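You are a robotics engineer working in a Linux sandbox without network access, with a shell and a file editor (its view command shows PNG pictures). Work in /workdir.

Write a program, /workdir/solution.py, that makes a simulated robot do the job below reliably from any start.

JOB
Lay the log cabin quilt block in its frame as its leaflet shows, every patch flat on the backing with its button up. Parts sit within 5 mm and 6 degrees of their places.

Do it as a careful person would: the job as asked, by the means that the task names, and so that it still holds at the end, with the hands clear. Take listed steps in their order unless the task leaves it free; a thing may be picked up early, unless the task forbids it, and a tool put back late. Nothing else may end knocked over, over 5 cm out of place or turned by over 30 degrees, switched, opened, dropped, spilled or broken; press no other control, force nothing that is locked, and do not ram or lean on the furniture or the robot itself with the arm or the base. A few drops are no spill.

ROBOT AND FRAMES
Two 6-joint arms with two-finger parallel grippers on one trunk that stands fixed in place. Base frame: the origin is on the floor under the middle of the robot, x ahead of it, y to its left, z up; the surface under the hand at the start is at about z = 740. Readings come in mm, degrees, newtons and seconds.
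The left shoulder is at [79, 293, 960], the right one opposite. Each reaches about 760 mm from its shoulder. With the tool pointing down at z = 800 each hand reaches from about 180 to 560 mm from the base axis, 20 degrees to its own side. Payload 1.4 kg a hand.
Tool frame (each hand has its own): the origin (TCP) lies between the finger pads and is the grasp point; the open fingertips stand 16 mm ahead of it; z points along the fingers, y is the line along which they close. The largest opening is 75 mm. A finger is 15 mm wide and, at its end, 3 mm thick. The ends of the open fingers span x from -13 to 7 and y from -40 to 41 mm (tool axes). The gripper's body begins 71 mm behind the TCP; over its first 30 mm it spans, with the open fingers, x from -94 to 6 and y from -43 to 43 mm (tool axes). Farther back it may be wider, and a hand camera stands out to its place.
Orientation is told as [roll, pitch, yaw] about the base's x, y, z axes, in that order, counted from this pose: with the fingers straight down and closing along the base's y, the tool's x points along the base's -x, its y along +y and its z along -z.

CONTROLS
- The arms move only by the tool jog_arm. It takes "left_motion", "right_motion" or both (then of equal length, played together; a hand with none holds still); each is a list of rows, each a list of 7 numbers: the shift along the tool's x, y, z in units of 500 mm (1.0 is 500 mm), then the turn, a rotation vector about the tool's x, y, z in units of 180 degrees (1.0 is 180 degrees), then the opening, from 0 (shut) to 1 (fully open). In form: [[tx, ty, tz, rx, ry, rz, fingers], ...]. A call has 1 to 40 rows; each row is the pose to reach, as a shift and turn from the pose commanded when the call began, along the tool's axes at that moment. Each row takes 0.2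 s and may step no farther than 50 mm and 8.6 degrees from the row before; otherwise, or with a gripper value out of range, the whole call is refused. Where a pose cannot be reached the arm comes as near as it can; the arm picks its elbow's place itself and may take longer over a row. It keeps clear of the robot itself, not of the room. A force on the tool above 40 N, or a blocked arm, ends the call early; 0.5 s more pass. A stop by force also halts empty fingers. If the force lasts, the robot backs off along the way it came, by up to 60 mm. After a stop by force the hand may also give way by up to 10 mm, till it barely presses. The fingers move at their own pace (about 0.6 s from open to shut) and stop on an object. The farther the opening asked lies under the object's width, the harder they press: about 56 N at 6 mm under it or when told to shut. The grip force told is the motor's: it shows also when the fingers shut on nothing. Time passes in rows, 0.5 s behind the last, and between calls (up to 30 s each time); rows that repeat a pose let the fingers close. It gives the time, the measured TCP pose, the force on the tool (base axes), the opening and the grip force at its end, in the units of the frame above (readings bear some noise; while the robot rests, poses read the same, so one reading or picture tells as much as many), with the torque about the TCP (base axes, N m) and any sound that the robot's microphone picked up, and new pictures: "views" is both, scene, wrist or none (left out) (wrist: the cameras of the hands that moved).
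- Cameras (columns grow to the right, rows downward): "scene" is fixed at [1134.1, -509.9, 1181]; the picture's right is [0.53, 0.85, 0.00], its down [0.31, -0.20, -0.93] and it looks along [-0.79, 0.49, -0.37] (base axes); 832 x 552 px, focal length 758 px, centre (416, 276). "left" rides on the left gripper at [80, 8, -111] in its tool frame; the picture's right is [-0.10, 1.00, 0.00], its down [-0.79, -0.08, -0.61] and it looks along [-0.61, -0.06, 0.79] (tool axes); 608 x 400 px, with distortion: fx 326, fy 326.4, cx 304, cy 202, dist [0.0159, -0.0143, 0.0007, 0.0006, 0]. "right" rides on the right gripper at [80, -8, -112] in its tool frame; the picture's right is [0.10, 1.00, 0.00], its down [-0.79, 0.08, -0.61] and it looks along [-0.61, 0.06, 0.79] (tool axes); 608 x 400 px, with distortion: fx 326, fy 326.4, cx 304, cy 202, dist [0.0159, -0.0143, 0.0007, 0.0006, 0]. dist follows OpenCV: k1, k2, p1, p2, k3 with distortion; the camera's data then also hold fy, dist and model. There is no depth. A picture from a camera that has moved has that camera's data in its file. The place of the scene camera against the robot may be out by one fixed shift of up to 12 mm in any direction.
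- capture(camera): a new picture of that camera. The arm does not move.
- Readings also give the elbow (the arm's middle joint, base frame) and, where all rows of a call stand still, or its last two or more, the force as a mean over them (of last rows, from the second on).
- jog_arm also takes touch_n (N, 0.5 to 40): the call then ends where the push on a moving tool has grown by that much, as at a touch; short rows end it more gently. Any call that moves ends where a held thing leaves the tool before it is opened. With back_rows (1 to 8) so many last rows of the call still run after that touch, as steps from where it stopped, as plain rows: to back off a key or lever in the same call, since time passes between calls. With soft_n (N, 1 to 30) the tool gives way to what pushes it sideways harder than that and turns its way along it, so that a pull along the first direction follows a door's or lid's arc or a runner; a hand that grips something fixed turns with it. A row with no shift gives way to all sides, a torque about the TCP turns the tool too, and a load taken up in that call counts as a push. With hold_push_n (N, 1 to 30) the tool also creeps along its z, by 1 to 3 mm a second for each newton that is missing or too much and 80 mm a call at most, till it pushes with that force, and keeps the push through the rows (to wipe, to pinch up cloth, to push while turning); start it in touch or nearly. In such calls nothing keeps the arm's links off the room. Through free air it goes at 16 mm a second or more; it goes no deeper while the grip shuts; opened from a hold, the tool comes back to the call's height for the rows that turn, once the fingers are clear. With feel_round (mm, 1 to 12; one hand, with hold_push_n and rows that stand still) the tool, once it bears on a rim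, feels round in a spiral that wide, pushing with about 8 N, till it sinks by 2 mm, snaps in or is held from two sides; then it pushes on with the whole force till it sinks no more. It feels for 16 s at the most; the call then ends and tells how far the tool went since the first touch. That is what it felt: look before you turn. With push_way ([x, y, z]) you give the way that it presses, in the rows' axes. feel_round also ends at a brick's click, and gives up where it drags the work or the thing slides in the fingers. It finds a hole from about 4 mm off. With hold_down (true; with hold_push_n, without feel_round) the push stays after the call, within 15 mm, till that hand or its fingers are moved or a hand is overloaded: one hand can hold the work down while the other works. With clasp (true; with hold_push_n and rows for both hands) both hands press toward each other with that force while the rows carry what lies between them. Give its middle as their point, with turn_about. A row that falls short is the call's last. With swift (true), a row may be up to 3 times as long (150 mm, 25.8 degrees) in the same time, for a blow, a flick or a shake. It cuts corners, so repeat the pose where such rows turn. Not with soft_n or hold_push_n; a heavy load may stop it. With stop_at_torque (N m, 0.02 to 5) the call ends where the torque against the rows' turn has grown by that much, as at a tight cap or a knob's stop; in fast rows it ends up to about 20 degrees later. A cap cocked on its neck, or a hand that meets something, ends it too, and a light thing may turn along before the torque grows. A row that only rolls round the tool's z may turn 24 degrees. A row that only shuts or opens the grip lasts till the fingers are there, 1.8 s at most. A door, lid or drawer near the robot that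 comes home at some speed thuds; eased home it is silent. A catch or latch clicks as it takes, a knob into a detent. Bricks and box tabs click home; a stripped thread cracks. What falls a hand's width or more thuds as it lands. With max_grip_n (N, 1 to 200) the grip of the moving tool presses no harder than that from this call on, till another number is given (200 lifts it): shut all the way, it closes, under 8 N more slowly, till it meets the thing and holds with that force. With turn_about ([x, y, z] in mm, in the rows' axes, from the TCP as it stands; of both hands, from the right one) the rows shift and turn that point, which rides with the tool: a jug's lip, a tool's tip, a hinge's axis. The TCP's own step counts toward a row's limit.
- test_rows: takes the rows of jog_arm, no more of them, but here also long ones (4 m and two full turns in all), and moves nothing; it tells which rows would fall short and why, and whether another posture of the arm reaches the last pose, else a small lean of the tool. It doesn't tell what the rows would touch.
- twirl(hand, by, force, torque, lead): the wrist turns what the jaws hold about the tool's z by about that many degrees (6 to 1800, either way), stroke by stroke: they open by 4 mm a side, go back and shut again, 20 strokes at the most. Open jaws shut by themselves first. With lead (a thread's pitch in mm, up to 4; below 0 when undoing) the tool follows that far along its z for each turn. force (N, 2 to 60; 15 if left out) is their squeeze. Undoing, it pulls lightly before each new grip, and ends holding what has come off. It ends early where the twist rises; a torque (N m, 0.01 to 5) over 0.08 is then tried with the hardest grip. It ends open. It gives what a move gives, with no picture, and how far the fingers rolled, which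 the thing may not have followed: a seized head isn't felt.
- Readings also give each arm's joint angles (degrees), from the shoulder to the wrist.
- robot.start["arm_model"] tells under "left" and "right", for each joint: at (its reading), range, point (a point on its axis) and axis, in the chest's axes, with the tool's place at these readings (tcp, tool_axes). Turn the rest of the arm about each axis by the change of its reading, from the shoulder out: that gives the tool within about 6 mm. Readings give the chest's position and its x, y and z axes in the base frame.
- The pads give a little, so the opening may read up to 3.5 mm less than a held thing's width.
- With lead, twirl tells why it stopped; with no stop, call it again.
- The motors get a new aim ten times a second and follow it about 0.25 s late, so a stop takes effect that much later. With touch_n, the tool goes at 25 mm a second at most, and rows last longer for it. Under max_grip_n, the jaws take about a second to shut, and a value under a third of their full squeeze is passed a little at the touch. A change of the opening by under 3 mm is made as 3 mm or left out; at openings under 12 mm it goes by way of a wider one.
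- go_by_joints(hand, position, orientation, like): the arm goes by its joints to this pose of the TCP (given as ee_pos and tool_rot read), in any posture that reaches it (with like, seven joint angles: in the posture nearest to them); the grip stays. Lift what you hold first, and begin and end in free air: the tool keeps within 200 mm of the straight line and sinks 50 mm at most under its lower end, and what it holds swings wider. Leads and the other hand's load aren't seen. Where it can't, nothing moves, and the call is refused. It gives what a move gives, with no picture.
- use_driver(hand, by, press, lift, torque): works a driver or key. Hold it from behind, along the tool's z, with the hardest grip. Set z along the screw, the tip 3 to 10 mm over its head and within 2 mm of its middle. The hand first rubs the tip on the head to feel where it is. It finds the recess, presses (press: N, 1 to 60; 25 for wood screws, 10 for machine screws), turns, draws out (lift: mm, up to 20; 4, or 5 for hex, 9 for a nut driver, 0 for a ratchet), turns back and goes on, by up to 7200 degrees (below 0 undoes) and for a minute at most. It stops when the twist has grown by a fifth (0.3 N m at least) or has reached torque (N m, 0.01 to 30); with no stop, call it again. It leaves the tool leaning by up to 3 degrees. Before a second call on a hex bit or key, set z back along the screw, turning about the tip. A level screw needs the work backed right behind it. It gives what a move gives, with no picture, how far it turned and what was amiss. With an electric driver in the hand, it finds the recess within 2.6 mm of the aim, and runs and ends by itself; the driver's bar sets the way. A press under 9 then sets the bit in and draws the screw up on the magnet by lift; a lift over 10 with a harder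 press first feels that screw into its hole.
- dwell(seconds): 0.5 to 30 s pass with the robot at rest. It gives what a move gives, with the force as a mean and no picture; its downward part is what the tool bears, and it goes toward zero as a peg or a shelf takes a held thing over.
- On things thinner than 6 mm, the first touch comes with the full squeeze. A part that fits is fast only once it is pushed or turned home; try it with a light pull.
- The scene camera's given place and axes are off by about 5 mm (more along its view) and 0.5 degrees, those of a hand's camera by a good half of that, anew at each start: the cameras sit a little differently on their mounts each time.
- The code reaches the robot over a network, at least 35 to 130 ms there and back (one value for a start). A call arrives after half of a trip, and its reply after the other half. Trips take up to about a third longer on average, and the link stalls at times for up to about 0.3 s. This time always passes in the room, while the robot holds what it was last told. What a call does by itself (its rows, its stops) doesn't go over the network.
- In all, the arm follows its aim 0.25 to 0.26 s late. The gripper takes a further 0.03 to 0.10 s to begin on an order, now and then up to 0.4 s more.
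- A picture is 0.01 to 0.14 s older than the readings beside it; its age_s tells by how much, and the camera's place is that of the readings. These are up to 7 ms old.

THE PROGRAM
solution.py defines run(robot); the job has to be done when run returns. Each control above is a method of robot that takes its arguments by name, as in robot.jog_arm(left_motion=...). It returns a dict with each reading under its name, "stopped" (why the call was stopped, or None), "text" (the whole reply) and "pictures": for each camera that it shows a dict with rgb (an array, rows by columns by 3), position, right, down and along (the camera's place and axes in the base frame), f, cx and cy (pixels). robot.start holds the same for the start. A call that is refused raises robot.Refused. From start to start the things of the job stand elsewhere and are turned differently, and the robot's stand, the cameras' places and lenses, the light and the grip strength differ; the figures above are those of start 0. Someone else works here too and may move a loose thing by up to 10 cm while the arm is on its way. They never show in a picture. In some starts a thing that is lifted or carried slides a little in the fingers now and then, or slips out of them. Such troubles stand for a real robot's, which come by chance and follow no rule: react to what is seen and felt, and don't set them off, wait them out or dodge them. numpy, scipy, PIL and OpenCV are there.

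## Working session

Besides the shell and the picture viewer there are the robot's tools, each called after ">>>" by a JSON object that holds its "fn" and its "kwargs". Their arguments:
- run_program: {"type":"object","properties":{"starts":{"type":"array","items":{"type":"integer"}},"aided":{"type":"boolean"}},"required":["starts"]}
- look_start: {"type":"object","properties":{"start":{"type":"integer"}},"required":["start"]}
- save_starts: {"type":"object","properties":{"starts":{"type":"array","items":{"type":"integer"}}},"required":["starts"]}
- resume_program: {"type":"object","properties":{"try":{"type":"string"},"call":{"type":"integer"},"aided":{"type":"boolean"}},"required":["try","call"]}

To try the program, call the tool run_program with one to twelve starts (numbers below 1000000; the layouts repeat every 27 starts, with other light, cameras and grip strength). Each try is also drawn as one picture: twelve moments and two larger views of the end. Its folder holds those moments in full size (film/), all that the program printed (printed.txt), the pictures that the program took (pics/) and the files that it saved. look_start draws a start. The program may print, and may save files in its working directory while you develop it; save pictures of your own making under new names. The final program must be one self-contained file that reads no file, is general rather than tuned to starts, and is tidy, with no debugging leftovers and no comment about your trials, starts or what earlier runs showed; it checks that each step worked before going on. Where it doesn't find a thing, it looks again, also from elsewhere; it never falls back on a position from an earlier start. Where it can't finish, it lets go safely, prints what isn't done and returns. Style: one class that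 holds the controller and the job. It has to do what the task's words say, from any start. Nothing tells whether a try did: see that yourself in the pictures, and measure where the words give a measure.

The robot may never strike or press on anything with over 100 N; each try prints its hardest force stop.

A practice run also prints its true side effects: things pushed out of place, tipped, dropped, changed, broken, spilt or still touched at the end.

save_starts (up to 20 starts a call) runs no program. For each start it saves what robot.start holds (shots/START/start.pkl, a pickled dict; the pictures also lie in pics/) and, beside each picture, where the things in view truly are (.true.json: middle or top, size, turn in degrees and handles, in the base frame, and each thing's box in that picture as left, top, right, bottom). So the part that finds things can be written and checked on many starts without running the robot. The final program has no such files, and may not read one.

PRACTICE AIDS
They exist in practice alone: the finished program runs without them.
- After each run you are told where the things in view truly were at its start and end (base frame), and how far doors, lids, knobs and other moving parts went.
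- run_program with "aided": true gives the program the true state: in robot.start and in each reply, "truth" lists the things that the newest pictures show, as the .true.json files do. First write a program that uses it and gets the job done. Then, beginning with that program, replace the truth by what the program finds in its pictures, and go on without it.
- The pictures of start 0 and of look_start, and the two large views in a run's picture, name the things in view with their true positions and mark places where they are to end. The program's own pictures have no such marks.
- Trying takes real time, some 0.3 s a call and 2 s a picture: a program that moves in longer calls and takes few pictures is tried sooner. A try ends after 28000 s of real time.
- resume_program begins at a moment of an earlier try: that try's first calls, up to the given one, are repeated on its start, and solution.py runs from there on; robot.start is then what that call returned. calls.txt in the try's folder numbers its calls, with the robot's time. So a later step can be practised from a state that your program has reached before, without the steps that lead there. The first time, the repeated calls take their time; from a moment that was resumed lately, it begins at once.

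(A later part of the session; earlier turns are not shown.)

```bash
cd /workdir && cat dev/part2.py
```

```text
    # ---- Keeping the map

    @staticmethod
    def uncertainty(view, sighting):
        """How far in mm a thing may seem to have moved since the sighting, a (hand, reading) pair."""
        if sighting is None or sighting[0] is not view.hand:
            return 30.0
        distance, angle = gap(sighting[1], view.reading)
        return min(30.0, 3 + 0.08 * distance + 0.15 * angle)

    @staticmethod
    def overlooks(view, pose, distance, slant):
        """Whether the camera is this near to the pose and sees it at no flatter a slant."""
        eye = view.camera[:3, 3] - pose[:3, 3]
        return norm(eye) < distance and norm(eye[:2]) < slant * eye[2]

    def in_view(self, view, patch, pose, free, slant):
        return (self.overlooks(view, pose, 330, slant)
                and self.sample(view, carry(pose, lattice(patch.half, WIDTH / 2, 5)), free)[1].mean() > 0.3)

    def track_load(self, view):
        """Measure how the carried patch sits in the fingers; it may have slid down in them."""
        hand, patch = view.hand, view.hand.load
        held, fits = view.camera @ inv(hand.mount) @ hand.grip, []
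        spread = (2, 2, 2, 4, 4, 4) if patch.length > PITCH else (2, 2, 0.5, 0.5, 0.5, 1.5)
        for reach, drop in ((0, 0), (4, 0), (6, 4), (8, 8)):
            guess = self.match_patch(view, patch, held @ planar(z=-drop), view.free, reach, 5)[1] if reach else held
            item = self.make_item(patch, guess, view.free, spread=spread)
            self.fit(view, [item], (3, 2, 1.5, 1, 1))
            fits.append((item.score - 0.012 * gap(held, item.pose)[0], item))
            if item.score > 0.75:
                break
        score, item = max(fits, key=lambda fit: fit[0])
        if score > 0.55:
            hand.grip = hand.mount @ item.in_camera
        return score > 0.55

    def in_frame(self):
        return [patch for patch in self.patches if patch.in_frame is not None]

    def track_frame(self, view, free, wanted):
        """The frame's pose in this view, if it shows, and its rim, if enough of that shows to be measured."""
        def measure(pose):
            beside = free & self.without(view, [(patch, pose @ patch.in_frame) for patch in self.in_frame()], 2.5)
            return self.confirm(view, self.make_item(self.frame, pose, beside))

        frame, rough, rim = self.frame, None, None
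        if frame.pose is not None and self.overlooks(view, frame.pose, 400, 5 if wanted else 1.6):
            score, pose = self.match_block(view, free, max(8, int(self.uncertainty(view, frame.seen))))
            rough, rim = (pose, measure(pose)) if score > 0.7 else (None, None)
        if wanted and rough is None:
            guesses = self.frame_guesses(self.overhead(view, TABLE + BACKING))
            if frame.pose is not None:
                turns = [90 * round((heading(frame.pose) - heading(guess)) / 90) for guess in guesses]
                guesses = [guess @ planar(yaw=turn) for guess, turn in zip(guesses, turns)] + [frame.pose]
            rim = self.best_of(map(measure, guesses))
        return rim.pose if rim else rough, rim

    def frame_from(self, anchors):
        """The frame's pose as the patches that lie in it give it."""
        inside, outside = (np.concatenate([self.footprint(item.thing, pose(item)) for item in anchors]) @ (1, 1j)
                           for pose in (lambda item: item.thing.in_frame, lambda item: item.pose))
        turn = np.angle(np.vdot(inside - inside.mean(), outside - outside.mean()))
        place = outside.mean() - inside.mean() * np.exp(1j * turn)
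        return planar(place.real, place.imag, TABLE + BACKING, np.degrees(turn))

    def track_patch(self, view, patch, guess, free, reach, alone):
        score, pose = self.match_patch(view, patch, guess, free, int(reach), 2, alone)
        item = self.make_item(patch, pose, free, alone)
        item.prior = level(pose, patch.pose[2, 3])
        return self.confirm(view, item) if score > 0.3 else None

    def follow_patch(self, view, patch, free, block, sought):
        """The patch, if it lies flat where the map has it; block is the frame's pose in this view."""
        reach = self.uncertainty(view, patch.seen)
        if patch.pose is None or not self.lies_flat(patch, patch.pose):
            return None
        if patch.in_frame is not None:
            slant = 2.2 if patch.length > PITCH else 0.8
            shows = block is not None and self.in_view(view, patch, block @ patch.in_frame, free, slant)
            return self.track_patch(view, patch, block @ patch.in_frame, free, 7, False) if shows else None
        if not self.in_view(view, patch, patch.pose, free, 5 if sought else 1.4):
            return None
        items = [self.track_patch(view, patch, patch.pose, free, reach, True)] if reach < 9 else []
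        for height in (0, 5, -5, 10) if sought else (0,) * (not any(items)):
            items.append(self.search_patch(view, patch, free, [raised(patch.pose, height)], max(int(reach), 12)))
            if any(item and item.score > 0.88 for item in items):
                break
        return self.best_of(items)

    def guess_places(self, view, patch):
        view.ground = view.ground or self.overhead(view, TABLE + THICK / 2)
        return [self.laid_flat(guess) for guess in self.patch_guesses(view.ground, patch)]

    def fit_flat(self, view, items, rims):
        """Correct the hand's error by the rims and by those patches that agree on one level; gives the latter."""
        def rise(item):
            outline = carry(inv(item.in_camera) @ item.freed.in_camera, corners(item.thing.half, WIDTH / 2))
            caution = 1.5 if item.alone or item.thing.length > PITCH else 2.5 / max(item.share, 0.1)
            return outline[:, 2].max() / (4.5 + caution * norm(self.vagueness(view, item)[:, 2]))

        for item in items:
            item.freed = self.make_item(item.thing, item.pose, item.free, item.alone, ASKEW)
            self.fit(view, [item.freed], (2, 1.5, 1, 1))
        while items or rims:
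            change, doubt = self.fit(view, items + rims, (1.5, 1, 1))
            highest = max(items, key=rise, default=None)
            if highest is None or rise(highest) < 1:
                view.hand.error, view.hand.doubt = view.hand.error + change, doubt
                self.develop(view)
                break
            items = [item for item in items if item is not highest]
        return items

    def observe(self, view, wanted=()):
        """Bring the map up to date from a view, searching all of it for the wanted things; gives the things seen."""
        hand, frame = view.hand, self.frame
        drift = (self.uncertainty(view, hand.looked) - 2) / 28
        hand.doubt = hand.doubt + np.diag(np.array([3.5, 0.8, 0.8]) ** 2) * drift
        hand.looked = (hand, view.reading)
        self.develop(view)
        seen, free, items = [], view.free, []
        if hand.load:
            seen += [hand.load] if self.track_load(view) else []
            free = self.without(view, [(hand.load, view.camera @ inv(hand.mount) @ hand.grip)])
        block, rim = self.track_frame(view, free, any(thing is frame or thing.in_frame is not None for thing in wanted))
        for patch in self.patches:
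            if patch is not hand.load:
                item = self.follow_patch(view, patch, free, block, patch in wanted)
                if patch in wanted and not item:
                    item = self.search_patch(view, patch, free, self.guess_places(view, patch))
                items += [item] if item else []
        anchors = [item for item in items if item.thing.in_frame is not None and item.thing.length > PITCH
                   and block is not None and gap(item.pose, block @ item.thing.in_frame)[0] < 15]
        # Under a carried patch little of the rim shows, and the strips already laid are the better guide.
        rims = [rim] if rim and not (hand.load and anchors) else []
        items = self.fit_flat(view, items, rims)
        if block is not None:
            pose = rim.pose if rims else self.frame_from(anchors) if anchors else block
            self.record(frame, level(pose, TABLE + BACKING), hand.looked)
        for item in items:
            self.record(item.thing, level(item.pose, item.prior[2, 3]), hand.looked)
        seen += [item.thing for item in items] + [frame] * bool(rims or (hand.load and anchors))
        if len(wanted) == 1 and wanted[0] is not frame and wanted[0] not in seen:
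            patch = wanted[0]
            known = [] if patch.pose is None else [self.laid_flat(patch.pose)]
            item = self.search_askew(view, patch, free, known + self.guess_places(view, patch))
            if item:
                self.record(patch, item.prior if self.lies_flat(patch, item.pose) else item.pose, hand.looked)
                seen.append(patch)
        return seen

    def laid_flat(self, pose):
        return level(pose, self.floor_under(pose) + THICK)

    def lies_flat(self, patch, pose):
        return carry(pose, corners(patch.half, WIDTH / 2))[:, 2].max() < self.floor_under(pose) + THICK + 5

    def floor_under(self, pose):
        """The height of what a patch at this place lies on."""
        inside = self.frame.pose is not None and abs((inv(self.frame.pose) @ pose)[:2, 3]).max() < RIM_IN
        return TABLE + BACKING * inside

    def record(self, thing, pose, sighting):
        """Note a thing's pose. Patches in the frame go with it; a print seen turned round is turned in the record."""
        if thing is self.frame:
            for patch in self.in_frame():
                patch.pose = pose @ patch.in_frame
        else:
            if thing.pose is not None:
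                turn = thing.period * round((heading(thing.pose) - heading(pose)) / thing.period)
                pose, thing.print = pose @ planar(yaw=turn), np.ascontiguousarray(np.rot90(thing.print, turn // 90))
            thing.in_frame = inv(self.frame.pose) @ pose if self.floor_under(pose) > TABLE else None
        thing.pose, thing.seen = pose, sighting

    def map_table(self, view):
        """Add the bare table that this view shows to the map."""
        rows, columns = np.indices(MAP_SHAPE)
        points = np.dstack([MAP_CORNER + np.dstack([columns, rows]) * MAP_CELL, np.full(MAP_SHAPE, TABLE)])
        image, seen = self.sample(view, points)
        plain = (norm(chroma(image), axis=2) < 0.09) & (image[..., 1] > 0.35) & (seen > 0)
        plain &= (norm(points - view.camera[:3, 3], axis=2) < 520) & (points[..., 0] > TABLE_EDGE)
        self.bare |= cv2.morphologyEx(np.uint8(plain), cv2.MORPH_OPEN, np.ones((3, 3), np.uint8))

    def footprint(self, thing, pose=None, margin=0.0):
        outline = corners(thing.half + margin, thing.half_width + margin)
        return carry(thing.pose if pose is None else pose, outline)[:, :2]

    @staticmethod
    def paint(image, outline, value):
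        cells = np.int32(np.round((outline - MAP_CORNER) / MAP_CELL))
        return cv2.fillConvexPoly(image, cv2.convexHull(cells), value)

    @staticmethod
    def overlap(outline, other):
        hulls = [cv2.convexHull(np.float32(points)) for points in (outline, other)]
        return cv2.intersectConvexConvex(*hulls)[0] > 0

    def open_table(self):
        """The map of where things may be put or drawn, were the patches and the frame not there."""
        table = cv2.erode(cv2.morphologyEx(self.bare, cv2.MORPH_CLOSE, np.ones((5, 5), np.uint8)), np.ones((9, 9), np.uint8))
        if self.leaflet is not None:
            base = carry(self.leaflet @ planar(y=LEAFLET_DEPTH / 2), corners(LEAFLET_HALF + 25, LEAFLET_DEPTH / 2 + 25))
            self.paint(table, base[:, :2], 0)
        return table

    # ---- Moving

    def slack(self, hand, poses):
        """How far, roughly in mm, each tool pose is from a joint's end and from touching the leaflet or the trunk."""
        side, down = poses[..., :3, 0], poses[..., :3, 2]
        wrist = poses[..., :3, :3] @ WRIST + poses[..., :3, 3] - hand.base
        radius = norm(wrist[..., :2], axis=-1)
        out, up = wrist * (1, 1, 0) / radius[..., None], np.array([0, 0, 1.0])
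        pitch = np.arctan2((down * out).sum(-1), down[..., 2]) % (2 * np.pi)
        far, high = radius - 20 - WRIST_LINK * np.sin(pitch), wrist[..., 2] - WRIST_LINK * np.cos(pitch)
        span = np.hypot(far, high)
        bend = np.arccos(np.clip((span ** 2 - UPPER_ARM ** 2 - FOREARM ** 2) / (2 * UPPER_ARM * FOREARM), -1, 1))
        lift = np.arctan2(far, high) - np.arctan2(FOREARM * np.sin(bend), UPPER_ARM + FOREARM * np.cos(bend))
        unrolled = np.cos(pitch)[..., None] * out - np.sin(pitch)[..., None] * up
        roll = np.arctan2((np.cross(unrolled, side) * down).sum(-1), (unrolled * side).sum(-1))
        joints = np.min([513 - span, radius - 90, 3 * (158 - np.degrees(bend)), 2 * (117 - abs(np.degrees(roll))),
                         4 * (87.5 - abs(np.degrees(pitch - lift - bend) - 13.8))], 0)

        balls = HAND_BALLS
        if hand.load:
            ends = carry(hand.grip, [(sign * (hand.load.half - 12), 0, -6) for sign in (-1, 1)])
            balls = np.vstack([balls, np.column_stack([ends, (16, 16)])])
        balls, radii = np.einsum("...ij,nj->...ni", poses[..., :3, :3], balls[:, :3]) + poses[..., None, :3, 3], balls[:, 3]
        x, y, z = np.moveaxis(balls - hand.base, -1, 0)
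        plate = np.hypot(np.maximum(x - PLATE_FRONT, 0), np.maximum(abs(z + PLATE_DROP) - PLATE_HALF, 0))
        shoulder = norm([x, y, np.minimum(z + 60, 0)], axis=0) - SHOULDER
        limits = [joints, (np.minimum(plate, shoulder) - radii).min(-1) + self.daring / 2]
        for pose in hand.refused:
            limits.append(norm((poses - pose)[..., :3, :] * (50, 50, 50, 1), axis=(-2, -1)) - 15)
        if self.leaflet is not None:
            elbow = hand.base + (20 + UPPER_ARM * np.sin(lift))[..., None] * out + UPPER_ARM * np.cos(lift)[..., None] * up
            forearm = balls[..., 9:10, :] + (elbow[..., None, :] - balls[..., 9:10, :]) * [[0.25], [0.5], [0.75], [1]]
            x, y, z = np.moveaxis(carry(inv(self.leaflet), np.concatenate([balls, forearm], -2)), -1, 0)
            face = z * np.cos(np.radians(LEAFLET_SLOPE)) - y * np.sin(np.radians(LEAFLET_SLOPE))
            section = np.max([face, y - LEAFLET_DEPTH, z - LEAFLET_HEIGHT, 0 * x], 0)
            distances = np.hypot(section, np.maximum(abs(x) - LEAFLET_HALF, 0)) - np.r_[radii, 42, 42, 42, 50]
            limits.append(distances.min(-1) - 15 + self.daring)
        return np.min(limits, 0)

    @staticmethod
    def line(hand, start, end, stride=28.0):
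        """Tool poses from start (left out) to end, a row apart, turning the way that the wrist can."""
        angles = []
        for pose in (start, end):
            euler = Rotation.from_matrix(pose[:3, :3] * (-1, 1, -1)).as_euler("xyz", degrees=True)
            bearing = np.degrees(np.arctan2(pose[1, 3] - hand.base[1], pose[0, 3] - hand.base[0]))
            angles.append(np.r_[euler[:2], bearing + wrap(euler[2] - bearing)])
        shift, turn = end[:3, 3] - start[:3, 3], angles[1] - angles[0]
        count = int(max(norm(shift) / stride, norm(turn) / min(6.0, stride / 2))) + 1
        shares = np.arange(1, count + 1)[:, None] / count
        turns = Rotation.from_euler("xyz", angles[0] + shares * turn, degrees=True).as_matrix()
        return rigid(turns * (-1, 1, -1), start[:3, 3] + shares * shift)

    def jog(self, hand, poses, opening=None, **options):
        """Command these poses, one a row; raises if the arm is stopped or falls short."""
        hand.asked = hand.asked if opening is None else opening
        poses, reply = list(poses), None
        while poses:
            rows, lag = [], gap(hand.command, hand.reading)[0]
            for pose in poses[:40]:
                step = untwist(inv(hand.command) @ pose)
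                if rows and norm(step[3:]) > 120:
                    break
                rows.append([*map(float, step[:3] / 500), *map(float, step[3:] / 180), min(hand.asked / FULL_OPENING, 1.0)])
            reply = self.robot.jog_arm(**{hand.name + "_motion": rows}, **options)
            hand.command, poses = poses[len(rows) - 1], poses[len(rows):]
            self.read(hand, reply)
            if reply["stopped"] or "out of reach" in reply["text"]:
                aim, hand.command = hand.command, hand.reading
                self.check_grip(hand)
                hand.refused.append(aim)
                raise RuntimeError(f"the {hand.name} arm fell short ({reply['stopped'] or 'out of reach'})")
            if gap(hand.command, hand.reading)[0] > 28 and gap(hand.command, hand.reading)[0] > lag + 2:
                raise RuntimeError(f"the {hand.name} arm is held back")
        return reply

    @staticmethod
    def check_grip(hand):
        if hand.load and hand.opening < 8:
            raise RuntimeError(f"the {hand.load.name} patch slipped from the fingers")

    def set_fingers(self, hand, opening):
        self.jog(hand, [hand.command] * 4, opening)

    def snapshot(self, hand):
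        return self.make_view(self.jog(hand, [hand.command], views="wrist")["pictures"][hand.name], hand)

    def look(self, hand, *wanted):
        """Take a picture and update the map; tells whether all the wanted things were seen."""
        seen = self.observe(self.snapshot(hand), [thing for thing in wanted if thing is not hand.load])
        return all(thing in seen for thing in wanted)

    def travel(self, hand, goal, opening=None):
        """Take the hand to a pose in free air, up first and round the leaflet where need be."""
        for other in self.hands:
            if other is not hand and not other.parked:
                self.park(other)
        self.route(hand, self.corrected(hand, goal, -1), opening)

    def free_way(self, hand, first, last):
        """The straight legs of the shortest way between two poses that keeps clear of the leaflet and the trunk."""
        bearings = np.radians(np.array([-15, 15, 40, 65]) * -hand.side)
        tiers = [(CARRYING_HEIGHT + 10, 0)] + ([] if hand.load else [(930, 5), (1080, 35)])
        stops = [first, last, raised(first, last[2, 3] - first[2, 3])]
        stops += [tool_poses((*hand.base[:2] + radius * np.array([np.cos(bearing), np.sin(bearing)]), z),
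                             np.degrees(bearing), tilt)
                  for z, tilt in tiers for radius in (280, 380) for bearing in bearings]
        stops += [planar(x, -y * hand.side, z) @ end
                  for end in (first, last) for x, y in ((0, 80), (0, 160), (0, 240), (70, 240)) for z in (0, 60)]
        least = min(12, self.slack(hand, np.array([first, last])).min() - 3)
        queue, reached = [(0, 0, 0, [])], set()
        while queue:
            cost, index, _, legs = heappop(queue)
            if index in reached or (legs and self.slack(hand, legs[-1]).min() < least):
                continue
            if index == 1:
                return legs
            reached.add(index)
            for other in set(range(len(stops))) - reached:
                leg = self.line(hand, stops[index], stops[other])
                heappush(queue, (cost + len(leg) + 2 + 4 * (other != 1), other, index, legs + [leg]))
        hand.refused.append(last)
        raise RuntimeError(f"there is no free way for the {hand.name} hand")

    def route(self, hand, goal, opening=None):
        first, last = (raised(pose, max(0, CARRYING_HEIGHT - self.corrected(hand, pose)[2, 3]))
                       for pose in (hand.command, goal))
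        legs = [self.line(hand, hand.command, first, 16), *self.free_way(hand, first, last),
                self.line(hand, last, goal, 16)]
        hand.parked = False
        self.jog(hand, [pose for leg in legs for pose in (*leg, leg[-1])], opening)

    def park(self, hand):
        """Put the hand high up at its own side, out of the other one's way."""
        self.route(hand, tool_poses(hand.base + (300, 40 * hand.side, 130), 8.0 * hand.side, 35.0))
        hand.parked = True

    def settle(self, hand, goal):
        """Bring the hand exactly to a nearby pose: a tremble that dies away frees the joints from their friction."""
        aim = self.corrected(hand, goal, -1)
        axes = np.column_stack([self.arm_axes(hand, aim), (0, 0, 1)])
        phases = np.arange(20)[:, None] * 2 * np.pi / 5 + (0, 1, -np.pi / 2)
        tremble = np.cos(phases) * (2.5, 2.5, 5) * np.linspace(0.95, 0, 20)[:, None]
        self.jog(hand, [*self.line(hand, hand.command, aim, 10), *rigid(aim[:3, :3], aim[:3, 3] + tremble @ axes.T)])

    def lower(self, hand, goals, stride):
        """Lead the hand down through these poses, allowing for how it trails; it gives way to what it meets."""
        poses = [hand.command]
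        for goal in goals:
            trail = self.arm_axes(hand, goal)[:, 0] * TRAIL_OUT + (0, 0, TRAIL_UP)
            poses += list(self.line(hand, poses[-1], planar(*-trail) @ self.corrected(hand, goal, -1), stride))
            poses.append(poses[-1])
        self.jog(hand, poses[1:])

    def strain(self, hand, poses, margin):
        """A cost for tool poses that grows as they near their limits, and is endless within the margin.

        After a failure it has a random part, so that the next attempt is made in another way.
        """
        slack = self.slack(hand, poses)
        whim = self.chance.random(slack.shape) * self.failures / 2
        return np.where(slack > margin, np.exp(-np.maximum(slack, 0) / 25) + whim, np.inf)

    def view_from(self, hand, point, height, turn=0.0):
        """Take the camera to that height, with this point of the table in its clear field; tells whether it could."""
        bearing = np.degrees(np.arctan2(point[1] - hand.base[1], point[0] - hand.base[0]))
        yaws, tilts = (grid.ravel() for grid in np.meshgrid(np.arange(-120, 121, 10), np.arange(-25, 41, 5)))
        poses = tool_poses(np.zeros(3), bearing + yaws, tilts)
        rays = poses[:, :3, :3] @ (-0.47, 0, 0.88)
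        poses[:, :3, 3] = (*point[:2], TABLE) + rays * height / rays[:, 2:] - poses[:, :3, :3] @ hand.mount[:3, 3]
        costs = self.strain(hand, poses, 12) + ((tilts + 15) / 30) ** 2 + ((yaws - turn) / 70) ** 2
        costs[poses[:, 2, 3] < CARRYING_HEIGHT] = np.inf
        if np.isfinite(costs.min()):
            with suppress(RuntimeError):
                self.travel(hand, poses[costs.argmin()], FULL_OPENING)
                return True
        return False
```

```bash
cd /workdir && cat dev/part3.py
```

```text
    # ---- Looking for things

    def survey(self):
        """Find the leaflet, calibrate both hands and map the table, the frame and the patches."""
        start = self.robot.start
        first = [self.make_view(start["pictures"][hand.name], hand) for hand in self.hands]
        found = [self.search_leaflet(view) for view in [self.make_view(start["pictures"]["scene"])] + first]
        score, pose = max(found, key=lambda result: result[0])
        self.leaflet = pose if score > 0.33 else None
        for hand in self.hands:
            self.jog(hand, self.line(hand, hand.command, raised(hand.command, 5)))
        rounds = ([(640, -110), (510, -220), (350, -270), (240, -190), (250, -20), (400, -20)],
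                  [(240, 230), (400, 140), (580, 70)])
        for hand, points, view in zip(self.hands, rounds, first):
            views = [self.snapshot(hand) for point in points if self.view_from(hand, point, 270)]
            self.calibrate(hand, [view] + views)
            for view in views:
                self.observe(view, [thing for thing in self.things() if thing.pose is None])
            for view in views:
                self.map_table(self.develop(view))
        for thing in self.things():
            if thing.pose is None:
                self.find(thing)
            self.paint(self.bare, self.footprint(thing, margin=22), 1)

    def things(self):
        return [self.frame] + self.patches

    def find(self, thing):
        """Look for a thing where it was, then round about, then all over the table."""
        sweep = [(x, y) for x in (230, 370, 510, 650) for y in (-260, -90, 80, 250)]
        if thing.pose is None:
            spots = [(point, 230, turn) for turn in (40, -40) for point in sweep]
        else:
            place = thing.pose[:2, 3]
            spots = [(place, 250, 0), (place, 230, 60), (place, 230, -60)]
            spots += [(point, 230, 0) for point in sorted(sweep, key=lambda point: norm(point - place))]
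        for point, height, turn in spots:
            for hand in sorted(self.hands, key=lambda hand: norm(hand.base[:2] - point) + 150 * hand.parked):
                if self.view_from(hand, point, height, turn):
                    if self.look(hand, thing):
                        return
                    break
        raise LookupError(f"the {thing.name} is nowhere to be seen")

    # ---- Planning

    @staticmethod
    def grips(point, yaws, tilts):
        """Tool poses, in a thing's axes, whose fingertips hold an upright at this point and end level with it."""
        yaws, tilts = (grid.ravel() for grid in np.meshgrid(yaws, tilts))
        poses, lean = tool_poses(np.zeros(3), yaws, tilts), np.radians(tilts)
        pads = np.column_stack([np.clip(tilts / 10, -4, 4), 0 * lean - 1, 0 * lean + 11])
        poses[:, :3, 3] = point - np.einsum("nij,nj->ni", poses[:, :3, :3], pads)
        poses[:, 2, 3] = point[2] + 16 * np.cos(lean) + 7 * abs(np.sin(lean))
        return poses, yaws, tilts

    def reach_cost(self, hand, poses, margin):
        """The cost of coming down to these tool poses; a hand that leans far may set its camera on something."""
        *camera, radius = HAND_BALLS[-1]
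        cameras, costs = poses[..., :3, :3] @ camera + poses[..., :3, 3], self.strain(hand, poses, margin)
        for thing in self.things():
            outside = abs(carry(inv(thing.pose), cameras)) - (thing.half, thing.half_width, THICK)
            costs = costs + 1.5 * (norm(np.maximum(outside, 0), axis=-1) < radius + 3)
        return costs + sum(self.strain(hand, over(poses, height), margin) for height in (18, HOVER)) / 2

    def button_grips(self, hand, patch, margin):
        """The ways for the hand to take the patch by its button: tool poses in its axes, their tilts and costs."""
        grips, yaws, tilts = self.grips(np.array([0, 0, 1.0]), np.arange(0, 360, 10), np.r_[-35:51:5, 52.5, 55])
        costs = self.reach_cost(hand, patch.pose @ grips, margin) + (tilts / 22) ** 2
        costs += 0.3 * np.cos(np.radians(yaws)) ** 2 * (patch.length > 60)
        usable = np.isfinite(costs)
        return grips[usable], tilts[usable], costs[usable]

    def plan_lay(self, patch, margin):
        """The best (hand, grip, cell) to carry the patch straight into its cell, if there is any."""
        best = (np.inf, None)
        for hand in self.hands:
            grips, tilts, costs = self.button_grips(hand, patch, margin)
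            upright = (tilts >= -10) & (tilts <= 20)
            grips, costs = grips[upright], costs[upright] + 0.4 * hand.parked
            for flip in range(0, 360, patch.period) if len(grips) else ():
                cell = patch.cell @ planar(yaw=flip)
                poses = [self.frame.pose @ pose @ grips for pose in self.way_in(patch, cell)]
                total = costs + self.reach_cost(hand, poses[0], margin) + self.strain(hand, poses[-1], margin)
                if total.min() < best[0]:
                    best = (total.min(), (hand, grips[total.argmin()], cell))
        return best[1]

    def plan_aside(self, patch, place, keep_clear):
        """A (hand, grip, pose) that puts the patch on free table, from where it can be laid in a frame at place."""
        free = self.paint(self.open_table(), keep_clear, 0)
        for other in self.things():
            if other is not patch:
                self.paint(free, self.footprint(other, margin=6), 0)
        layers, options = self.layers(place, 25) or self.hands, []
        for yaw in range(0, patch.period, 30):
            outline = self.footprint(patch, planar(yaw=yaw), 12 - self.daring / 4) / MAP_CELL
            kernel = cv2.fillConvexPoly(np.zeros((51, 51), np.uint8), np.int32(np.round(outline + 25)), 1)
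            cells = np.argwhere(cv2.erode(free, kernel, borderValue=0)[::4, ::4])[:, ::-1] * 4
            for point in MAP_CORNER + cells * MAP_CELL:
                reach = min(abs(norm(point - hand.base[:2]) - 380) for hand in layers)
                options.append((norm(point - patch.pose[:2, 3]) / 300 + (reach / 110) ** 4, *point, yaw))
        choices = {hand.name: self.button_grips(hand, patch, 6 - self.daring / 6) for hand in self.hands}
        best, tried = (np.inf, None), 0
        for cost, x, y, yaw in sorted(options):
            if cost > best[0] or (tried > 60 and best[1]):
                break
            for hand in self.hands:
                grips, _, costs = choices[hand.name]
                if not len(grips) or norm((x, y) - hand.base[:2]) > 660 or x < 240 - self.daring:
                    continue
                tried += 1
                for flip in range(0, 360, patch.period):
                    pose = planar(x, y, TABLE + THICK, yaw + flip)
                    total = cost + costs + 0.4 * hand.parked + self.reach_cost(hand, pose @ grips, 15)
                    if total.min() < best[0]:
                        best = (total.min(), (hand, grips[total.argmin()], pose))
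        return best[1]

    def layers(self, place, spare=0.0):
        """The hands that can lay every patch in a frame at this pose."""
        if place[0, 3] < 330 - spare:
            return []
        if self.leaflet is not None:
            x, y = (inv(self.leaflet) @ place)[:2, 3]
            if np.hypot(max(abs(x) - LEAFLET_HALF, 0), max(-y, y - LEAFLET_DEPTH, 0)) < 160 - spare:
                return []
        return [hand for hand in self.hands if 300 - spare < norm(place[:2, 3] - hand.base[:2]) < 468 + spare]

    def plan_draw(self, place, margin):
        """The best (hand, grip) to draw the frame by its rim to this pose, if there is any."""
        middle, best = (RIM_IN + RIM_OUT) / 2, (np.inf, None)
        holds = [(planar(yaw=turn) @ planar(along, side * middle), tilt)
                 for turn in range(0, 360, 90) for side in (-1, 1) for along in (-58, -30, 0) for tilt in range(0, 51, 5)]
        grips = np.array([hold @ self.grips(np.array([0, 0, 3.0]), [0], [tilt])[0][0] for hold, tilt in holds])
        tilts = np.array([tilt for _, tilt in holds])
        for hand in self.hands:
            costs = self.reach_cost(hand, self.frame.pose @ grips, margin) + (tilts / 28) ** 4 + 0.4 * hand.parked
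            costs = costs + self.reach_cost(hand, place @ grips, 15)
            for index in np.argsort(costs)[:8]:
                way = self.line(hand, self.frame.pose @ grips[index], place @ grips[index])
                if costs[index] < best[0] and self.slack(hand, way).min() > 0:
                    best = (costs[index], (hand, grips[index]))
        return best[1]

    def corridor(self, place, margin):
        return np.vstack([self.footprint(self.frame, pose, margin) for pose in (self.frame.pose, place)])

    def in_the_way(self, place, margin):
        """The loose patches that the frame would meet on its way to this pose."""
        shift = place[:2, 3] - self.frame.pose[:2, 3]
        ahead = self.corridor(place, margin) + margin * shift / (norm(shift) + 1e-9)
        return [patch for patch in self.patches if patch.in_frame is None and self.overlap(self.footprint(patch), ahead)]

    def plan_place(self):
        """Where to draw the frame so that it can be filled and few patches have to be moved first."""
        frame, options = self.frame.pose, []
        table = self.paint(self.open_table(), self.footprint(self.frame, margin=12), 1)
        handy = {(hand.name, patch.name): (abs(self.button_grips(hand, patch, 15)[1]) <= 25).any()
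                 for hand in self.hands for patch in self.patches}
        for x, y, turn in np.mgrid[330:600:15, -330:331:15, -30:31:15].reshape(3, -1).T:
            place = planar(x, y, frame[2, 3], heading(frame) + turn)
            layers = self.layers(place)
            if not layers or (self.paint(0 * table, self.corridor(place, 0), 1) > table).any():
                continue
            blocking = [patch.name for patch in self.in_the_way(place, 12)]
            moves = sum(patch.name in blocking or not any(handy[hand.name, patch.name] for hand in layers)
                        for patch in self.patches if patch.in_frame is None)
            reach = min(norm(place[:2, 3] - hand.base[:2]) for hand in layers)
            cost = moves + reach / 70 + gap(frame, place)[0] / 250 + abs(turn) / 40
            options.append((cost + self.chance.random() * max(self.failures - 1, 0), x, y, turn))
        for margin in (8, -10):
            for _, x, y, turn in sorted(options)[:150]:
                place = planar(x, y, frame[2, 3], heading(frame) + turn)
                if self.plan_draw(place, margin):
                    return place
        raise RuntimeError("there is no way to draw the frame within reach")

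    def dare(self, task, planner, *arguments):
        """A planner's answer, with less and less room kept from the leaflet and the trunk till there is one."""
        for self.daring in (0.0, 10.0, 20.0, 28.0):
            plan = planner(*arguments)
            if plan:
                return plan
        raise RuntimeError(f"there is no way to {task}")

    # ---- Handling

    def expect(self, hand, thing):
        """Look at a thing that ought to be under the hand; if it is not, find it and give up this step."""
        if not self.look(hand, thing):
            self.lost = thing
            raise RuntimeError(f"the {thing.name} was not where expected")

    def approach(self, hand, thing, grip, opening, depth):
        """Come down over a thing, guided by the camera, to this depth below the grip."""
        def above(height):
            return thing.pose @ raised(grip, height)

        self.travel(hand, over(above(0), HOVER), opening)
        self.expect(hand, thing)
        for _ in range(4):
            goal = above(18)
            if self.slack(hand, self.corrected(hand, above(0), -1)) < -1:
                raise RuntimeError(f"the {thing.name} is out of this grip's reach")
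            self.lower(hand, [raised(goal, max(0, (self.true_pose(hand) - goal)[2, 3] - 12)), goal], 12)
            if not self.look(hand, thing) or gap(goal, above(18))[0] < 3:
                break
        self.lower(hand, [above(-depth)], 5)

    def shut_on(self, hand, thing):
        self.set_fingers(hand, 0.0)
        if not 8 < hand.opening < 19:
            self.lost = thing
            raise RuntimeError(f"the fingers missed the {thing.name}")

    def pick(self, hand, patch, grip):
        """Rest the fingertips on the patch, take it by its button and lift it."""
        self.approach(hand, patch, grip, BUTTON_OPENING, 4)
        self.shut_on(hand, patch)
        tool = self.true_pose(hand)
        hand.load, hand.origin = patch, patch.pose
        hand.grip = inv(tool) @ raised(patch.pose, (tool - patch.pose @ grip)[2, 3])
        hand.grip[1, 3] += -1 - carry(hand.grip, (0, 0, 5))[1]
        patch.in_frame = None
        self.rise(hand)
        self.check_load(hand, False)

    def rise(self, hand):
        low, high = (over(hand.reading, height) for height in (18, HOVER + 4))
        self.jog(hand, [*self.line(hand, hand.command, low, 14), *self.line(hand, low, high, 14)])

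    def check_load(self, hand, over_frame=True):
        """Look at the carried patch and the frame under it; raises if either is gone."""
        wanted = [self.frame] * over_frame
        seen = hand.opening < 8 or self.look(hand, *wanted) or self.look(hand, *wanted)
        self.check_grip(hand)
        if not seen:
            self.lost = self.frame
            raise RuntimeError("the frame was not where expected")

    def let_go(self, hand, opening=23.0):
        """Open the fingers with the hand at ease, and rise."""
        patch, hand.load = hand.load, None
        if patch:
            pose = self.true_pose(hand) @ hand.grip
            self.record(patch, self.laid_flat(pose), hand.looked)
        if gap(hand.command, hand.reading)[0] > 12 or not patch:
            self.jog(hand, self.line(hand, hand.command, raised(hand.reading, -1), 5))
        self.set_fingers(hand, opening)
        self.rise(hand)

    def put_down(self, hand, pose):
        self.travel(hand, over(pose @ inv(hand.grip), HOVER))
        self.check_load(hand, False)
        self.lower(hand, [over(pose @ inv(hand.grip), height) for height in (18, -3)], 8)
        self.let_go(hand)

    def set_aside(self, patch, place, keep_clear):
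        hand, grip, pose = self.dare(f"move the {patch.name} patch aside", self.plan_aside, patch, place, keep_clear)
        self.pick(hand, patch, grip)
        self.put_down(hand, pose)
        self.expect(hand, patch)

    def bring_frame(self):
        """Clear a way for the frame and draw it within reach."""
        place = self.plan_place()
        for _ in self.patches:
            blocking = self.in_the_way(place, 10)
            if not blocking:
                break
            nearest = min(blocking, key=lambda patch: patch.pose[0, 3])
            self.set_aside(nearest, place, self.corridor(place, 22))
        plan = self.plan_draw(place, 8) or self.plan_draw(place, -10)
        if not plan:
            raise RuntimeError("the frame's rim is out of reach")
        hand, grip = plan
        before = self.frame.pose
        self.approach(hand, self.frame, grip, 44.0, 0)
        self.shut_on(hand, self.frame)
        if gap(before, self.frame.pose)[0] > 35 and self.in_the_way(place, 0):
            raise RuntimeError("the frame is no longer where its way was cleared")
        goal = self.corrected(hand, place @ inv(self.frame.pose) @ self.true_pose(hand), -1)
        self.record(self.frame, place, None)
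        self.jog(hand, self.line(hand, hand.command, goal, 12))
        self.let_go(hand, 44.0)
        self.lost = self.frame

    @staticmethod
    def inward(cell):
        """The way, in the frame's axes, from a cell to the patches that are laid before it."""
        column, row = cell[:2, 3] / PITCH
        return -np.sign([column * (abs(column) > abs(row)), row * (abs(row) >= abs(column)), 0])

    @staticmethod
    def at_rim(cell):
        return abs(cell[:2, 3]).max() > 1.5 * PITCH

    def way_in(self, patch, cell):
        """The poses, in the frame's axes, through which a patch goes into its cell: above, beside, against and in.

        It comes down a little outside and slides in against those laid before. One that goes next to the rim dips its
        inner edge, so that it pushes them together while its outer edge glides off the rim.
        """
        inward, at_rim = self.inward(cell), self.at_rim(cell)
        depths = [(carry(other.in_frame, corners(other.half, WIDTH / 2)) - cell[:3, 3]) @ inward
                  for other in self.patches if other.in_frame is not None and other is not patch]
        outside = np.clip(WIDTH / 2 - np.min(depths, initial=WIDTH / 2), 0, 8) + 4
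        # An end that would meet the rim is kept off it; the next strip pushes it home.
        along = cell[:3, 3] - inward * (cell[:3, 3] @ inward) - (0, 0, THICK)
        foot = cell[:3, 3] - (0, 0, THICK) - 2.2 * np.sign(along) * (patch.length == 4 * PITCH)
        dip = Rotation.from_rotvec(np.cross((0, 0, 1), inward) * 7 * at_rim, degrees=True).as_matrix()
        # The last two strips have the opposite rim behind what they push.
        push, height = (4.0 if inward.sum() > 0 else 1.2, RIM_TOP) if at_rim else (1.2, 6.0)
        stops = ((dip, -outside, THICK + 7), (dip, -outside, height), (dip, push, height), (np.eye(3), push, 0))
        return [rigid(turn @ cell[:3, :3], foot + inward * slide + (0, 0, up)) @ planar(z=THICK)
                for turn, slide, up in stops]

    def load_in_frame(self, hand):
        return inv(self.frame.pose) @ self.true_pose(hand) @ hand.grip

    def tool_for(self, hand, pose):
        """The tool pose that brings the carried patch to this pose in the frame's axes."""
        return self.frame.pose @ pose @ inv(hand.grip)

    def align(self, hand, pose):
        """Bring the carried patch to a pose in the frame's axes, guided by the camera."""
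        for _ in range(3):
            goal = self.tool_for(hand, pose)
            self.settle(hand, goal)
            self.check_load(hand)
            distance, angle = gap(goal @ hand.grip, self.frame.pose @ pose)
            if distance < 3 and angle < 2:
                break

    def press(self, hand, poses):
        """Lead the carried patch through these poses in the frame's axes; tells whether it then lies on the backing."""
        self.lower(hand, [self.tool_for(hand, pose) for pose in poses], 2.5)
        hand.doubt = hand.doubt + np.diag([4.0, 0, 0])
        self.check_load(hand)
        return self.load_in_frame(hand)[2, 3] < THICK + 6.5

    def lay(self, hand, patch, grip, cell):
        self.pick(hand, patch, grip)
        self.travel(hand, self.tool_for(hand, raised(self.way_in(patch, cell)[0], 24)))
        self.check_load(hand)
        for _ in range(3):
            self.align(hand, self.way_in(patch, cell)[0])
            _, beside, against, home = self.way_in(patch, cell)
            home = raised(home, -PRESS)
            rocking = [planar(*self.inward(cell)) @ home @ twist(np.array([5, 0, 0, 0, 1.5, 0]) * sign)
                       for sign in (1, -1, 0)]
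            if self.press(hand, [beside, against, home]) or (self.at_rim(cell) and self.press(hand, rocking)):
                break
            self.jog(hand, self.line(hand, hand.command, raised(hand.command, 30), 6))
        else:
            raise RuntimeError(f"the {patch.name} patch does not go into its place")
        self.let_go(hand)

    def inspect(self):
        """Measure the patches in the frame against its rim, and look from elsewhere for any that does not show."""
        self.find(self.frame)
        for patch in [patch for patch in self.in_frame() if patch.seen is not self.frame.seen]:
            self.find(patch)

    # ---- The job

    def is_laid(self, patch):
        """Whether the patch lies flat at its cell; what little it is off is taken up as the frame fills."""
        if patch.in_frame is None or not self.lies_flat(patch, patch.pose):
            return False
        off = inv(patch.cell) @ patch.in_frame
        return norm(off[:2, 3]) < 8 and abs(wrap(heading(off), patch.period)) < 9

    def step(self):
        """Do the next thing that the block needs; tells whether it is finished."""
        self.daring = 0.0
        if self.lost:
            self.find(self.lost)
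            self.lost = None
        if self.in_frame():
            self.inspect()
        done = next((index for index, patch in enumerate(self.patches) if not self.is_laid(patch)), None)
        if done is None:
            return True
        askew = [patch for patch in self.patches if not self.lies_flat(patch, patch.pose)]
        if not askew and not self.layers(self.frame.pose, 25):
            self.bring_frame()
            return False
        strays = askew or [patch for patch in self.patches[done + 1:] if patch.in_frame is not None]
        patch = max(askew, key=lambda patch: patch.pose[2, 3]) if askew else (strays or [self.patches[done]])[-1]
        plan = not strays and (self.plan_lay(patch, 10) or self.plan_lay(patch, 3))
        if plan:
            self.lay(plan[0], patch, *plan[1:])
        else:
            self.set_aside(patch, self.frame.pose, self.footprint(self.frame, margin=10))
        return False

    def recover(self):
        """After a step that failed: put back what a hand holds, and rise."""
        for hand in self.hands:
            if hand.load and hand.opening > 8:
                self.put_down(hand, hand.origin)
            elif hand.load or hand.reading[2, 3] < TABLE + THICK + 40:
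                self.lost = hand.load or self.lost
                self.let_go(hand, BUTTON_OPENING)

    def fill_frame(self):
        """Take step after step, trying each one again till it has failed too often."""
        for _ in range(50):
            try:
                if self.failures:
                    self.recover()
                if self.step():
                    return
                self.failures = 0
            except RuntimeError as trouble:
                self.failures += 1
                if self.failures > 5:
                    raise
                print(f"Trying again: {trouble}.")
        raise RuntimeError("the patches do not stay in their places")

    def withdraw(self):
        """Put down whatever is still held and take both hands clear."""
        for action in (self.recover, *(partial(self.park, hand) for hand in self.hands)):
            with suppress(RuntimeError, self.robot.Refused):
                action()

    def do_job(self):
        try:
            self.survey()
            self.fill_frame()
            print("The block is laid.")
        except (RuntimeError, LookupError, self.robot.Refused) as trouble:
            missing = ", ".join(patch.name for patch in self.patches if not self.is_laid(patch))
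            print(f"Not done: {trouble}. Patches not in their places: {missing or 'none as last seen'}.")
        self.withdraw()


def run(robot):
    QuiltLayer(robot).do_job()
```

```bash
cd /workdir && sed -n 296,415p dev/part1.py; cat dev/build.py; cat dev/debug.py
```

```text
            for view, field in zip(views, fields):
                outline = self.finger_outline(view.opening)
                points = (outline[:, :-1, None] * (1 - share) + outline[:, 1:, None] * share).reshape(-1, 3)
                along = np.diff(self.project(view, outline, mount), axis=1) * np.array([-1, 1])[:, None, None]
                normals = np.repeat((along[..., ::-1] * (1, -1) / norm(along, axis=2, keepdims=True)), 8, 1)
                normals, pixels = normals.reshape(-1, 2), self.project(view, points, mount)
                miss, fall = self.edge_offsets(field, pixels, normals, radius)
                slopes = [((self.project(view, points, mount @ nudge) - pixels) * normals).sum(1) for nudge in nudges]
                rows.append(np.column_stack(slopes)[fall > 0.08] / 0.01)
                misses.append(miss[fall > 0.08])
            rows, misses, step = np.vstack(rows), np.concatenate(misses), np.zeros(6)
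            for _ in range(6):
                weighed = rows.T / np.hypot(1, (misses - rows @ step) / 0.7) / len(views)
                step = np.linalg.solve(weighed @ rows + np.diag(spread ** -2), weighed @ misses - change / spread ** 2)
            change += step
        hand.mount = hand.mount @ twist(change)

    # ---- Measuring poses

    @staticmethod
    def appearance(patch, eye, alone):
        """How the patch looks from eye, drawn in the plane of its top, and which of that drawing can be trusted."""
        margin = 14
        points = lattice(patch.length / 2 + margin, PITCH / 2 + margin)[..., :2]
        slant = (points - eye[:2]) / max(eye[2], 30)
        count = 3 + int(3 * min(norm(eye[:2]) / max(eye[2], 30), 3))
        layers = [np.minimum(*np.moveaxis((patch.half, WIDTH / 2) - abs(points + slant * depth), -1, 0))
                  for depth in (0, *np.linspace(1, THICK - 0.7, count))]
        solid = np.max(layers[1:], 0) - 0.15
        top = np.minimum(layers[0], solid)
        button = np.max([radius - norm(points - slant * height, axis=2) for height, radius in BUTTON], 0)
        image = np.ones(points.shape[:2] + (3,))
        face = cv2.copyMakeBorder(patch.print, *[margin] * 4, cv2.BORDER_REPLICATE)
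        for depth, colour in ((solid, patch.print.mean((0, 1)) * 0.7), (top, face),
                              (button, 0.85 * patch.print[15, patch.length // 2])):
            image += np.clip(depth + 0.5, 0, 1)[..., None] * (colour - image)
        if patch.length > PITCH:
            area = solid > -4 if alone else top > 1
        elif alone:
            area = (solid > -4) & ((top > 0) | (solid < 1.5))
        else:
            area = (top > 0) | ((top > -2.5) & (solid < top + 0.3))
        return np.float32(image), np.float32(area), np.float32(button < -1.5)

    @staticmethod
    def pattern(patch, image, seen, sigma):
        """What is compared of a patch. The squares show little print, so their hue counts, free of all shade."""
        if patch.length > PITCH:
            return contrast(image, seen, sigma)
        own, hue = (colour / (colour.sum(-1, keepdims=True) + 1e-3) - 1 / 3
                    for colour in (np.median(patch.print, (0, 1)), image))
        likeness = (hue @ own - norm(np.cross(hue, own), axis=2)) / (own @ own)
        likeness = np.float32(np.clip(likeness, 0, 1.3))[..., None].repeat(3, 2)
        return (blur(likeness, sigma, seen) - blur(likeness, 4, seen)) * seen[..., None]

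    def print_evidence(self, view, item, coarseness):
        """The slopes and misses that tell how the patch must move for its print to match the picture."""
        patch, eye = item.thing, carry(inv(item.pose), view.camera[:3, 3])
        model, area, plain = self.appearance(patch, eye, item.alone and patch.length == PITCH)
        points = lattice(area.shape[1] / 2, area.shape[0] / 2)
        image, seen = self.sample(view, carry(item.pose, points), item.free)
        seen *= area * plain
        inner = cv2.erode(seen, np.ones((3, 3), np.uint8)) > 0
        item.share, item.score = seen.sum() / (area * plain).sum(), 0.0
        if inner.sum() < 60:
            return np.zeros((0, 6)), np.zeros(0)
        sigma, pixel = 0.4 * coarseness + 0.3, norm(eye) / view.focal[0]
        found = self.pattern(patch, image, seen, sigma)
        wanted = self.pattern(patch, model, seen, np.hypot(sigma, 0.9 * pixel))
        agree, power = (found * wanted).sum(), (wanted ** 2).sum()
        tint = norm(chroma(image[inner].mean(0)) - chroma(model[inner].mean(0)))
        doubt = tint - 0.2 if patch.length > PITCH else 0.7 - agree / power
        item.score = agree / np.sqrt(power * (found ** 2).sum() + 1e-9) - max(0, doubt)
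        gain, rays = max(agree / power, 0.3), (points[inner] - eye)[:, None]
        down, right = (-gain * slope[inner] for slope in np.gradient(wanted, axis=(0, 1)))
        shifts = np.dstack([right, down, -(right * rays[..., 0] + down * rays[..., 1]) / rays[..., 2]])
        slopes = np.dstack([shifts, np.radians(np.cross(points[inner][:, None], shifts))])
        misses = (found - gain * wanted)[inner]
        size = (misses ** 2).mean(1, keepdims=True)
        weights = 1 / np.sqrt(15 * (size + 2 * size.mean()) / 3 + 1e-6)
        return (slopes * weights[..., None]).reshape(-1, 6), (misses * weights).ravel()

    def rim_evidence(self, view, item, coarseness):
        """The slopes and misses that tell how the frame must move for its rim to match the picture."""
        eye, points, outs, sides = carry(inv(item.pose), view.camera[:3, 3]), [], [], []
        for side in range(4):
            turn = planar(yaw=90 * side)
            for half, sign, foot in ((RIM_OUT, 1, -BACKING), (RIM_IN, -1, 0)):
                wall_shows = sign * (eye @ turn[:3, 0] - half) > 0
                along = np.arange(6 - half, half - 5, 4.0)
                points += [carry(turn, (half, y, foot if wall_shows else RIM_TOP)) for y in along]
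                outs += [sign * turn[:3, 0]] * len(along)
                sides += [side % 2] * len(along)
        points, outs, sides = np.array(points), np.array(outs), np.array(sides)
        pixels = self.project(view, carry(item.pose, points))
        flow = np.dstack([self.project(view, carry(item.pose, points + step)) - pixels for step in np.eye(3)])
        along = np.einsum("nij,nj->ni", flow, np.cross((0, 0, 1), outs))
        normals = along[:, ::-1] * (1, -1) / (norm(along, axis=1, keepdims=True) + 1e-9)
        normals *= np.sign(np.einsum("ni,nij,nj->n", normals, flow, outs))[:, None]
        radius = max(2.5, 3 * coarseness)
        ends = pixels[:, None] + np.array([-radius - 1, 0, radius + 1])[:, None] * normals[:, None]
        shown = self.lookup(item.free * np.uint8(255), ends).min(1) > 250
        # Hue alone tells the rim's outline from the shade on its walls; the plain colours then place it exactly.
        red, _, blue = np.moveaxis(view.rgb, -1, 0)
        field = np.minimum((red - blue) / (red + blue + 0.05), 0.3) if coarseness > 1.5 else red - 1.25 * blue
        misses, fall = self.edge_offsets(field, pixels, normals, radius)
        used = shown & (fall > (0.02 if coarseness > 1.5 else 0.03))
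        close = used & (abs(misses) < 2)
        item.share = min(1.0, min((close & (sides == side)).sum() for side in (0, 1)) / 24)
        item.score = close.sum() / max(shown.sum(), 1)
        shifts = np.einsum("ni,nij->nj", normals, flow)
        weights = used / np.hypot(1.5, misses * 2 / coarseness)
        return np.hstack([shifts, np.radians(np.cross(points, shifts))]) * weights[:, None], misses * weights

    def vagueness(self, view, item):
        """The least doubt about an item's pose, a column for each cause; that of its distance lies along the sight."""
        eye = carry(inv(item.pose), view.camera[:3, 3])
        vague = np.diag(item.thing.blur) * max(1, norm(eye) / (300 if item.thing is self.frame else 170)) ** 2
        vague[:3, 2] = vague[2, 2] * eye / norm(eye)
        return vague
import base64,sys,textwrap,os
D=os.path.dirname(os.path.abspath(__file__))
def blob(f): return '"""\n'+'\n'.join(textwrap.wrap(base64.b64encode(open(f'{D}/{f}','rb').read()).decode(),120))+'\n"""'
def source(parts):
    s=''.join(open(f'{D}/{p}').read() for p in parts if os.path.exists(f'{D}/{p}'))
    return s+f'\n\n# The nine prints side by side at 1 mm a pixel, as a JPEG picture.\nPRINTS = {blob("prints.jpg")}\n\n# The face of the leaflet at 8 mm a pixel, as a JPEG picture.\nLEAFLET = {blob("leaflet.jpg")}\n'
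def load():
    open(f'{D}/_sol.py','w').write(source(['part1.py','part2.py','part3.py'])); import importlib; sys.path.insert(0,D); return importlib.import_module('_sol')
if __name__=='__main__':
    s=source(['part1.py','part2.py','part3.py'])
    for extra in sys.argv[1:]: s+='\n\n'+open(f'{D}/{extra}').read()
    compile(s,'solution.py','exec'); open(f'{D}/../solution.py','w').write(s); print(len(s.split('\n')),'lines')
import sys, pickle, time, traceback, inspect
np.set_printoptions(precision=1, suppress=True, linewidth=200)


class Tap:
    def __init__(s, robot):
        s.r, s.start, s.Refused, s.log, s.clock = robot, robot.start, robot.Refused, [], 0

    def __getattr__(s, name):
        def call(**kw):
            reply = getattr(s.r, name)(**kw)
            s.clock = reply.get("clock", s.clock)
            keep = {k: v for k, v in reply.items() if k != "text" or reply.get("stopped") or "out of reach" in v}
            keep["pictures"] = {c: {**p, "rgb": cv2.imencode(".png", p["rgb"])[1]} for c, p in reply.get("pictures", {}).items()}
            s.log.append((name, kw, keep))
            return reply
        return call


class Debug(QuiltLayer):
    out, states = [], {}

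    def say(s, *a):
        s.out.append(f"{len(s.robot.log)} " + " ".join(str(x) for x in a))

    def observe(s, view, wanted=()):
        s.states[len(s.robot.log)] = pickle.dumps(({k: v for k, v in vars(s).items() if k in ("hands", "patches", "frame", "leaflet")}, view.hand.name, [w.name for w in wanted]))
        t = time.time(); seen = super().observe(view, wanted); h = view.hand; tool = view.camera @ inv(h.mount)
        line = f"look {h.name[0]} {tool[:3, 3].round().astype(int)} e{h.error} op{view.opening} " + ",".join(x.name[:2] for x in seen)
        if h.load:
            rel = untwist(inv(h.load.cell) @ inv(s.frame.pose) @ tool @ h.grip @ planar(yaw=h.load.period * round((heading(s.frame.pose @ h.load.cell) - heading(tool @ h.grip)) / h.load.period)))
            c = h.load.cell[:3, :3]; line += f" held{h.grip[:3, 3]} " + (f"cell{np.r_[c @ rel[:3], rel[3:]]}" if norm(rel[:2]) < 40 else "")
        for w in wanted if len(wanted) < 3 else ():
            if w.pose is not None and not h.load:
                line += f" {w.name}@{(inv(tool) @ w.pose)[:3, 3]}" if w is not s.frame else f" frame{w.pose[:2, 3]} {heading(w.pose):.1f}"
        s.say(line, f"{time.time() - t:.1f}s")
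        return seen

    def block(s):
        s.say("block", " ".join(f"{p.name[:2]}{np.r_[(p.in_frame - p.cell)[:2, 3], wrap(heading(p.in_frame) - heading(p.cell), p.period)]}" for p in s.patches if p.in_frame is not None), [p.name for p in s.patches if not s.lies_flat(p, p.pose)] or "")

    def lay(s, hand, patch, *a):
        s.say("LAY", patch.name, hand.name, f"tilt {np.degrees(np.arccos(min(1, -a[0][2, 2]))):.0f} yaw {heading(a[0]):.0f}")
        super().lay(hand, patch, *a)

    def inspect(s):
        super().inspect(); s.block()

    def set_aside(s, patch, *a):
        s.say("ASIDE", patch.name); super().set_aside(patch, *a)

    def plan_place(s):
        p = super().plan_place(); s.say("PLACE", p[:2, 3], heading(p)); return p

    def survey(s):
        super().survey(); s.say("MAP", [(t.name[:2], *t.pose[:2, 3].round().astype(int).tolist(), round(heading(t.pose))) for t in s.things()])

    def recover(s):
        s.say("RECOVER"); super().recover()

    def step(s):
        try:
            return super().step()
        except Exception:
            s.say("FAIL", traceback.format_exc().strip().split("\n")[-1], [f.name for f in traceback.extract_tb(sys.exc_info()[2])][2:]); raise

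    def press(s, hand, poses):
        s.say("PRESS", len(poses)); return super().press(hand, poses)


def run(robot):
    tap = Tap(robot); q = Debug(tap); t = time.time()
    try:
        q.do_job()
    except Exception:
        q.say(traceback.format_exc()); print(traceback.format_exc()[-600:])
    finally:
        open("trace.txt", "w").write("\n".join(q.out) + "\n")
        pickle.dump((robot.start, tap.log), open("log.pkl", "wb"))
        pickle.dump(q.states, open("states.pkl", "wb"))
        print(len(tap.log), "calls", round(time.time() - t), "s")
```

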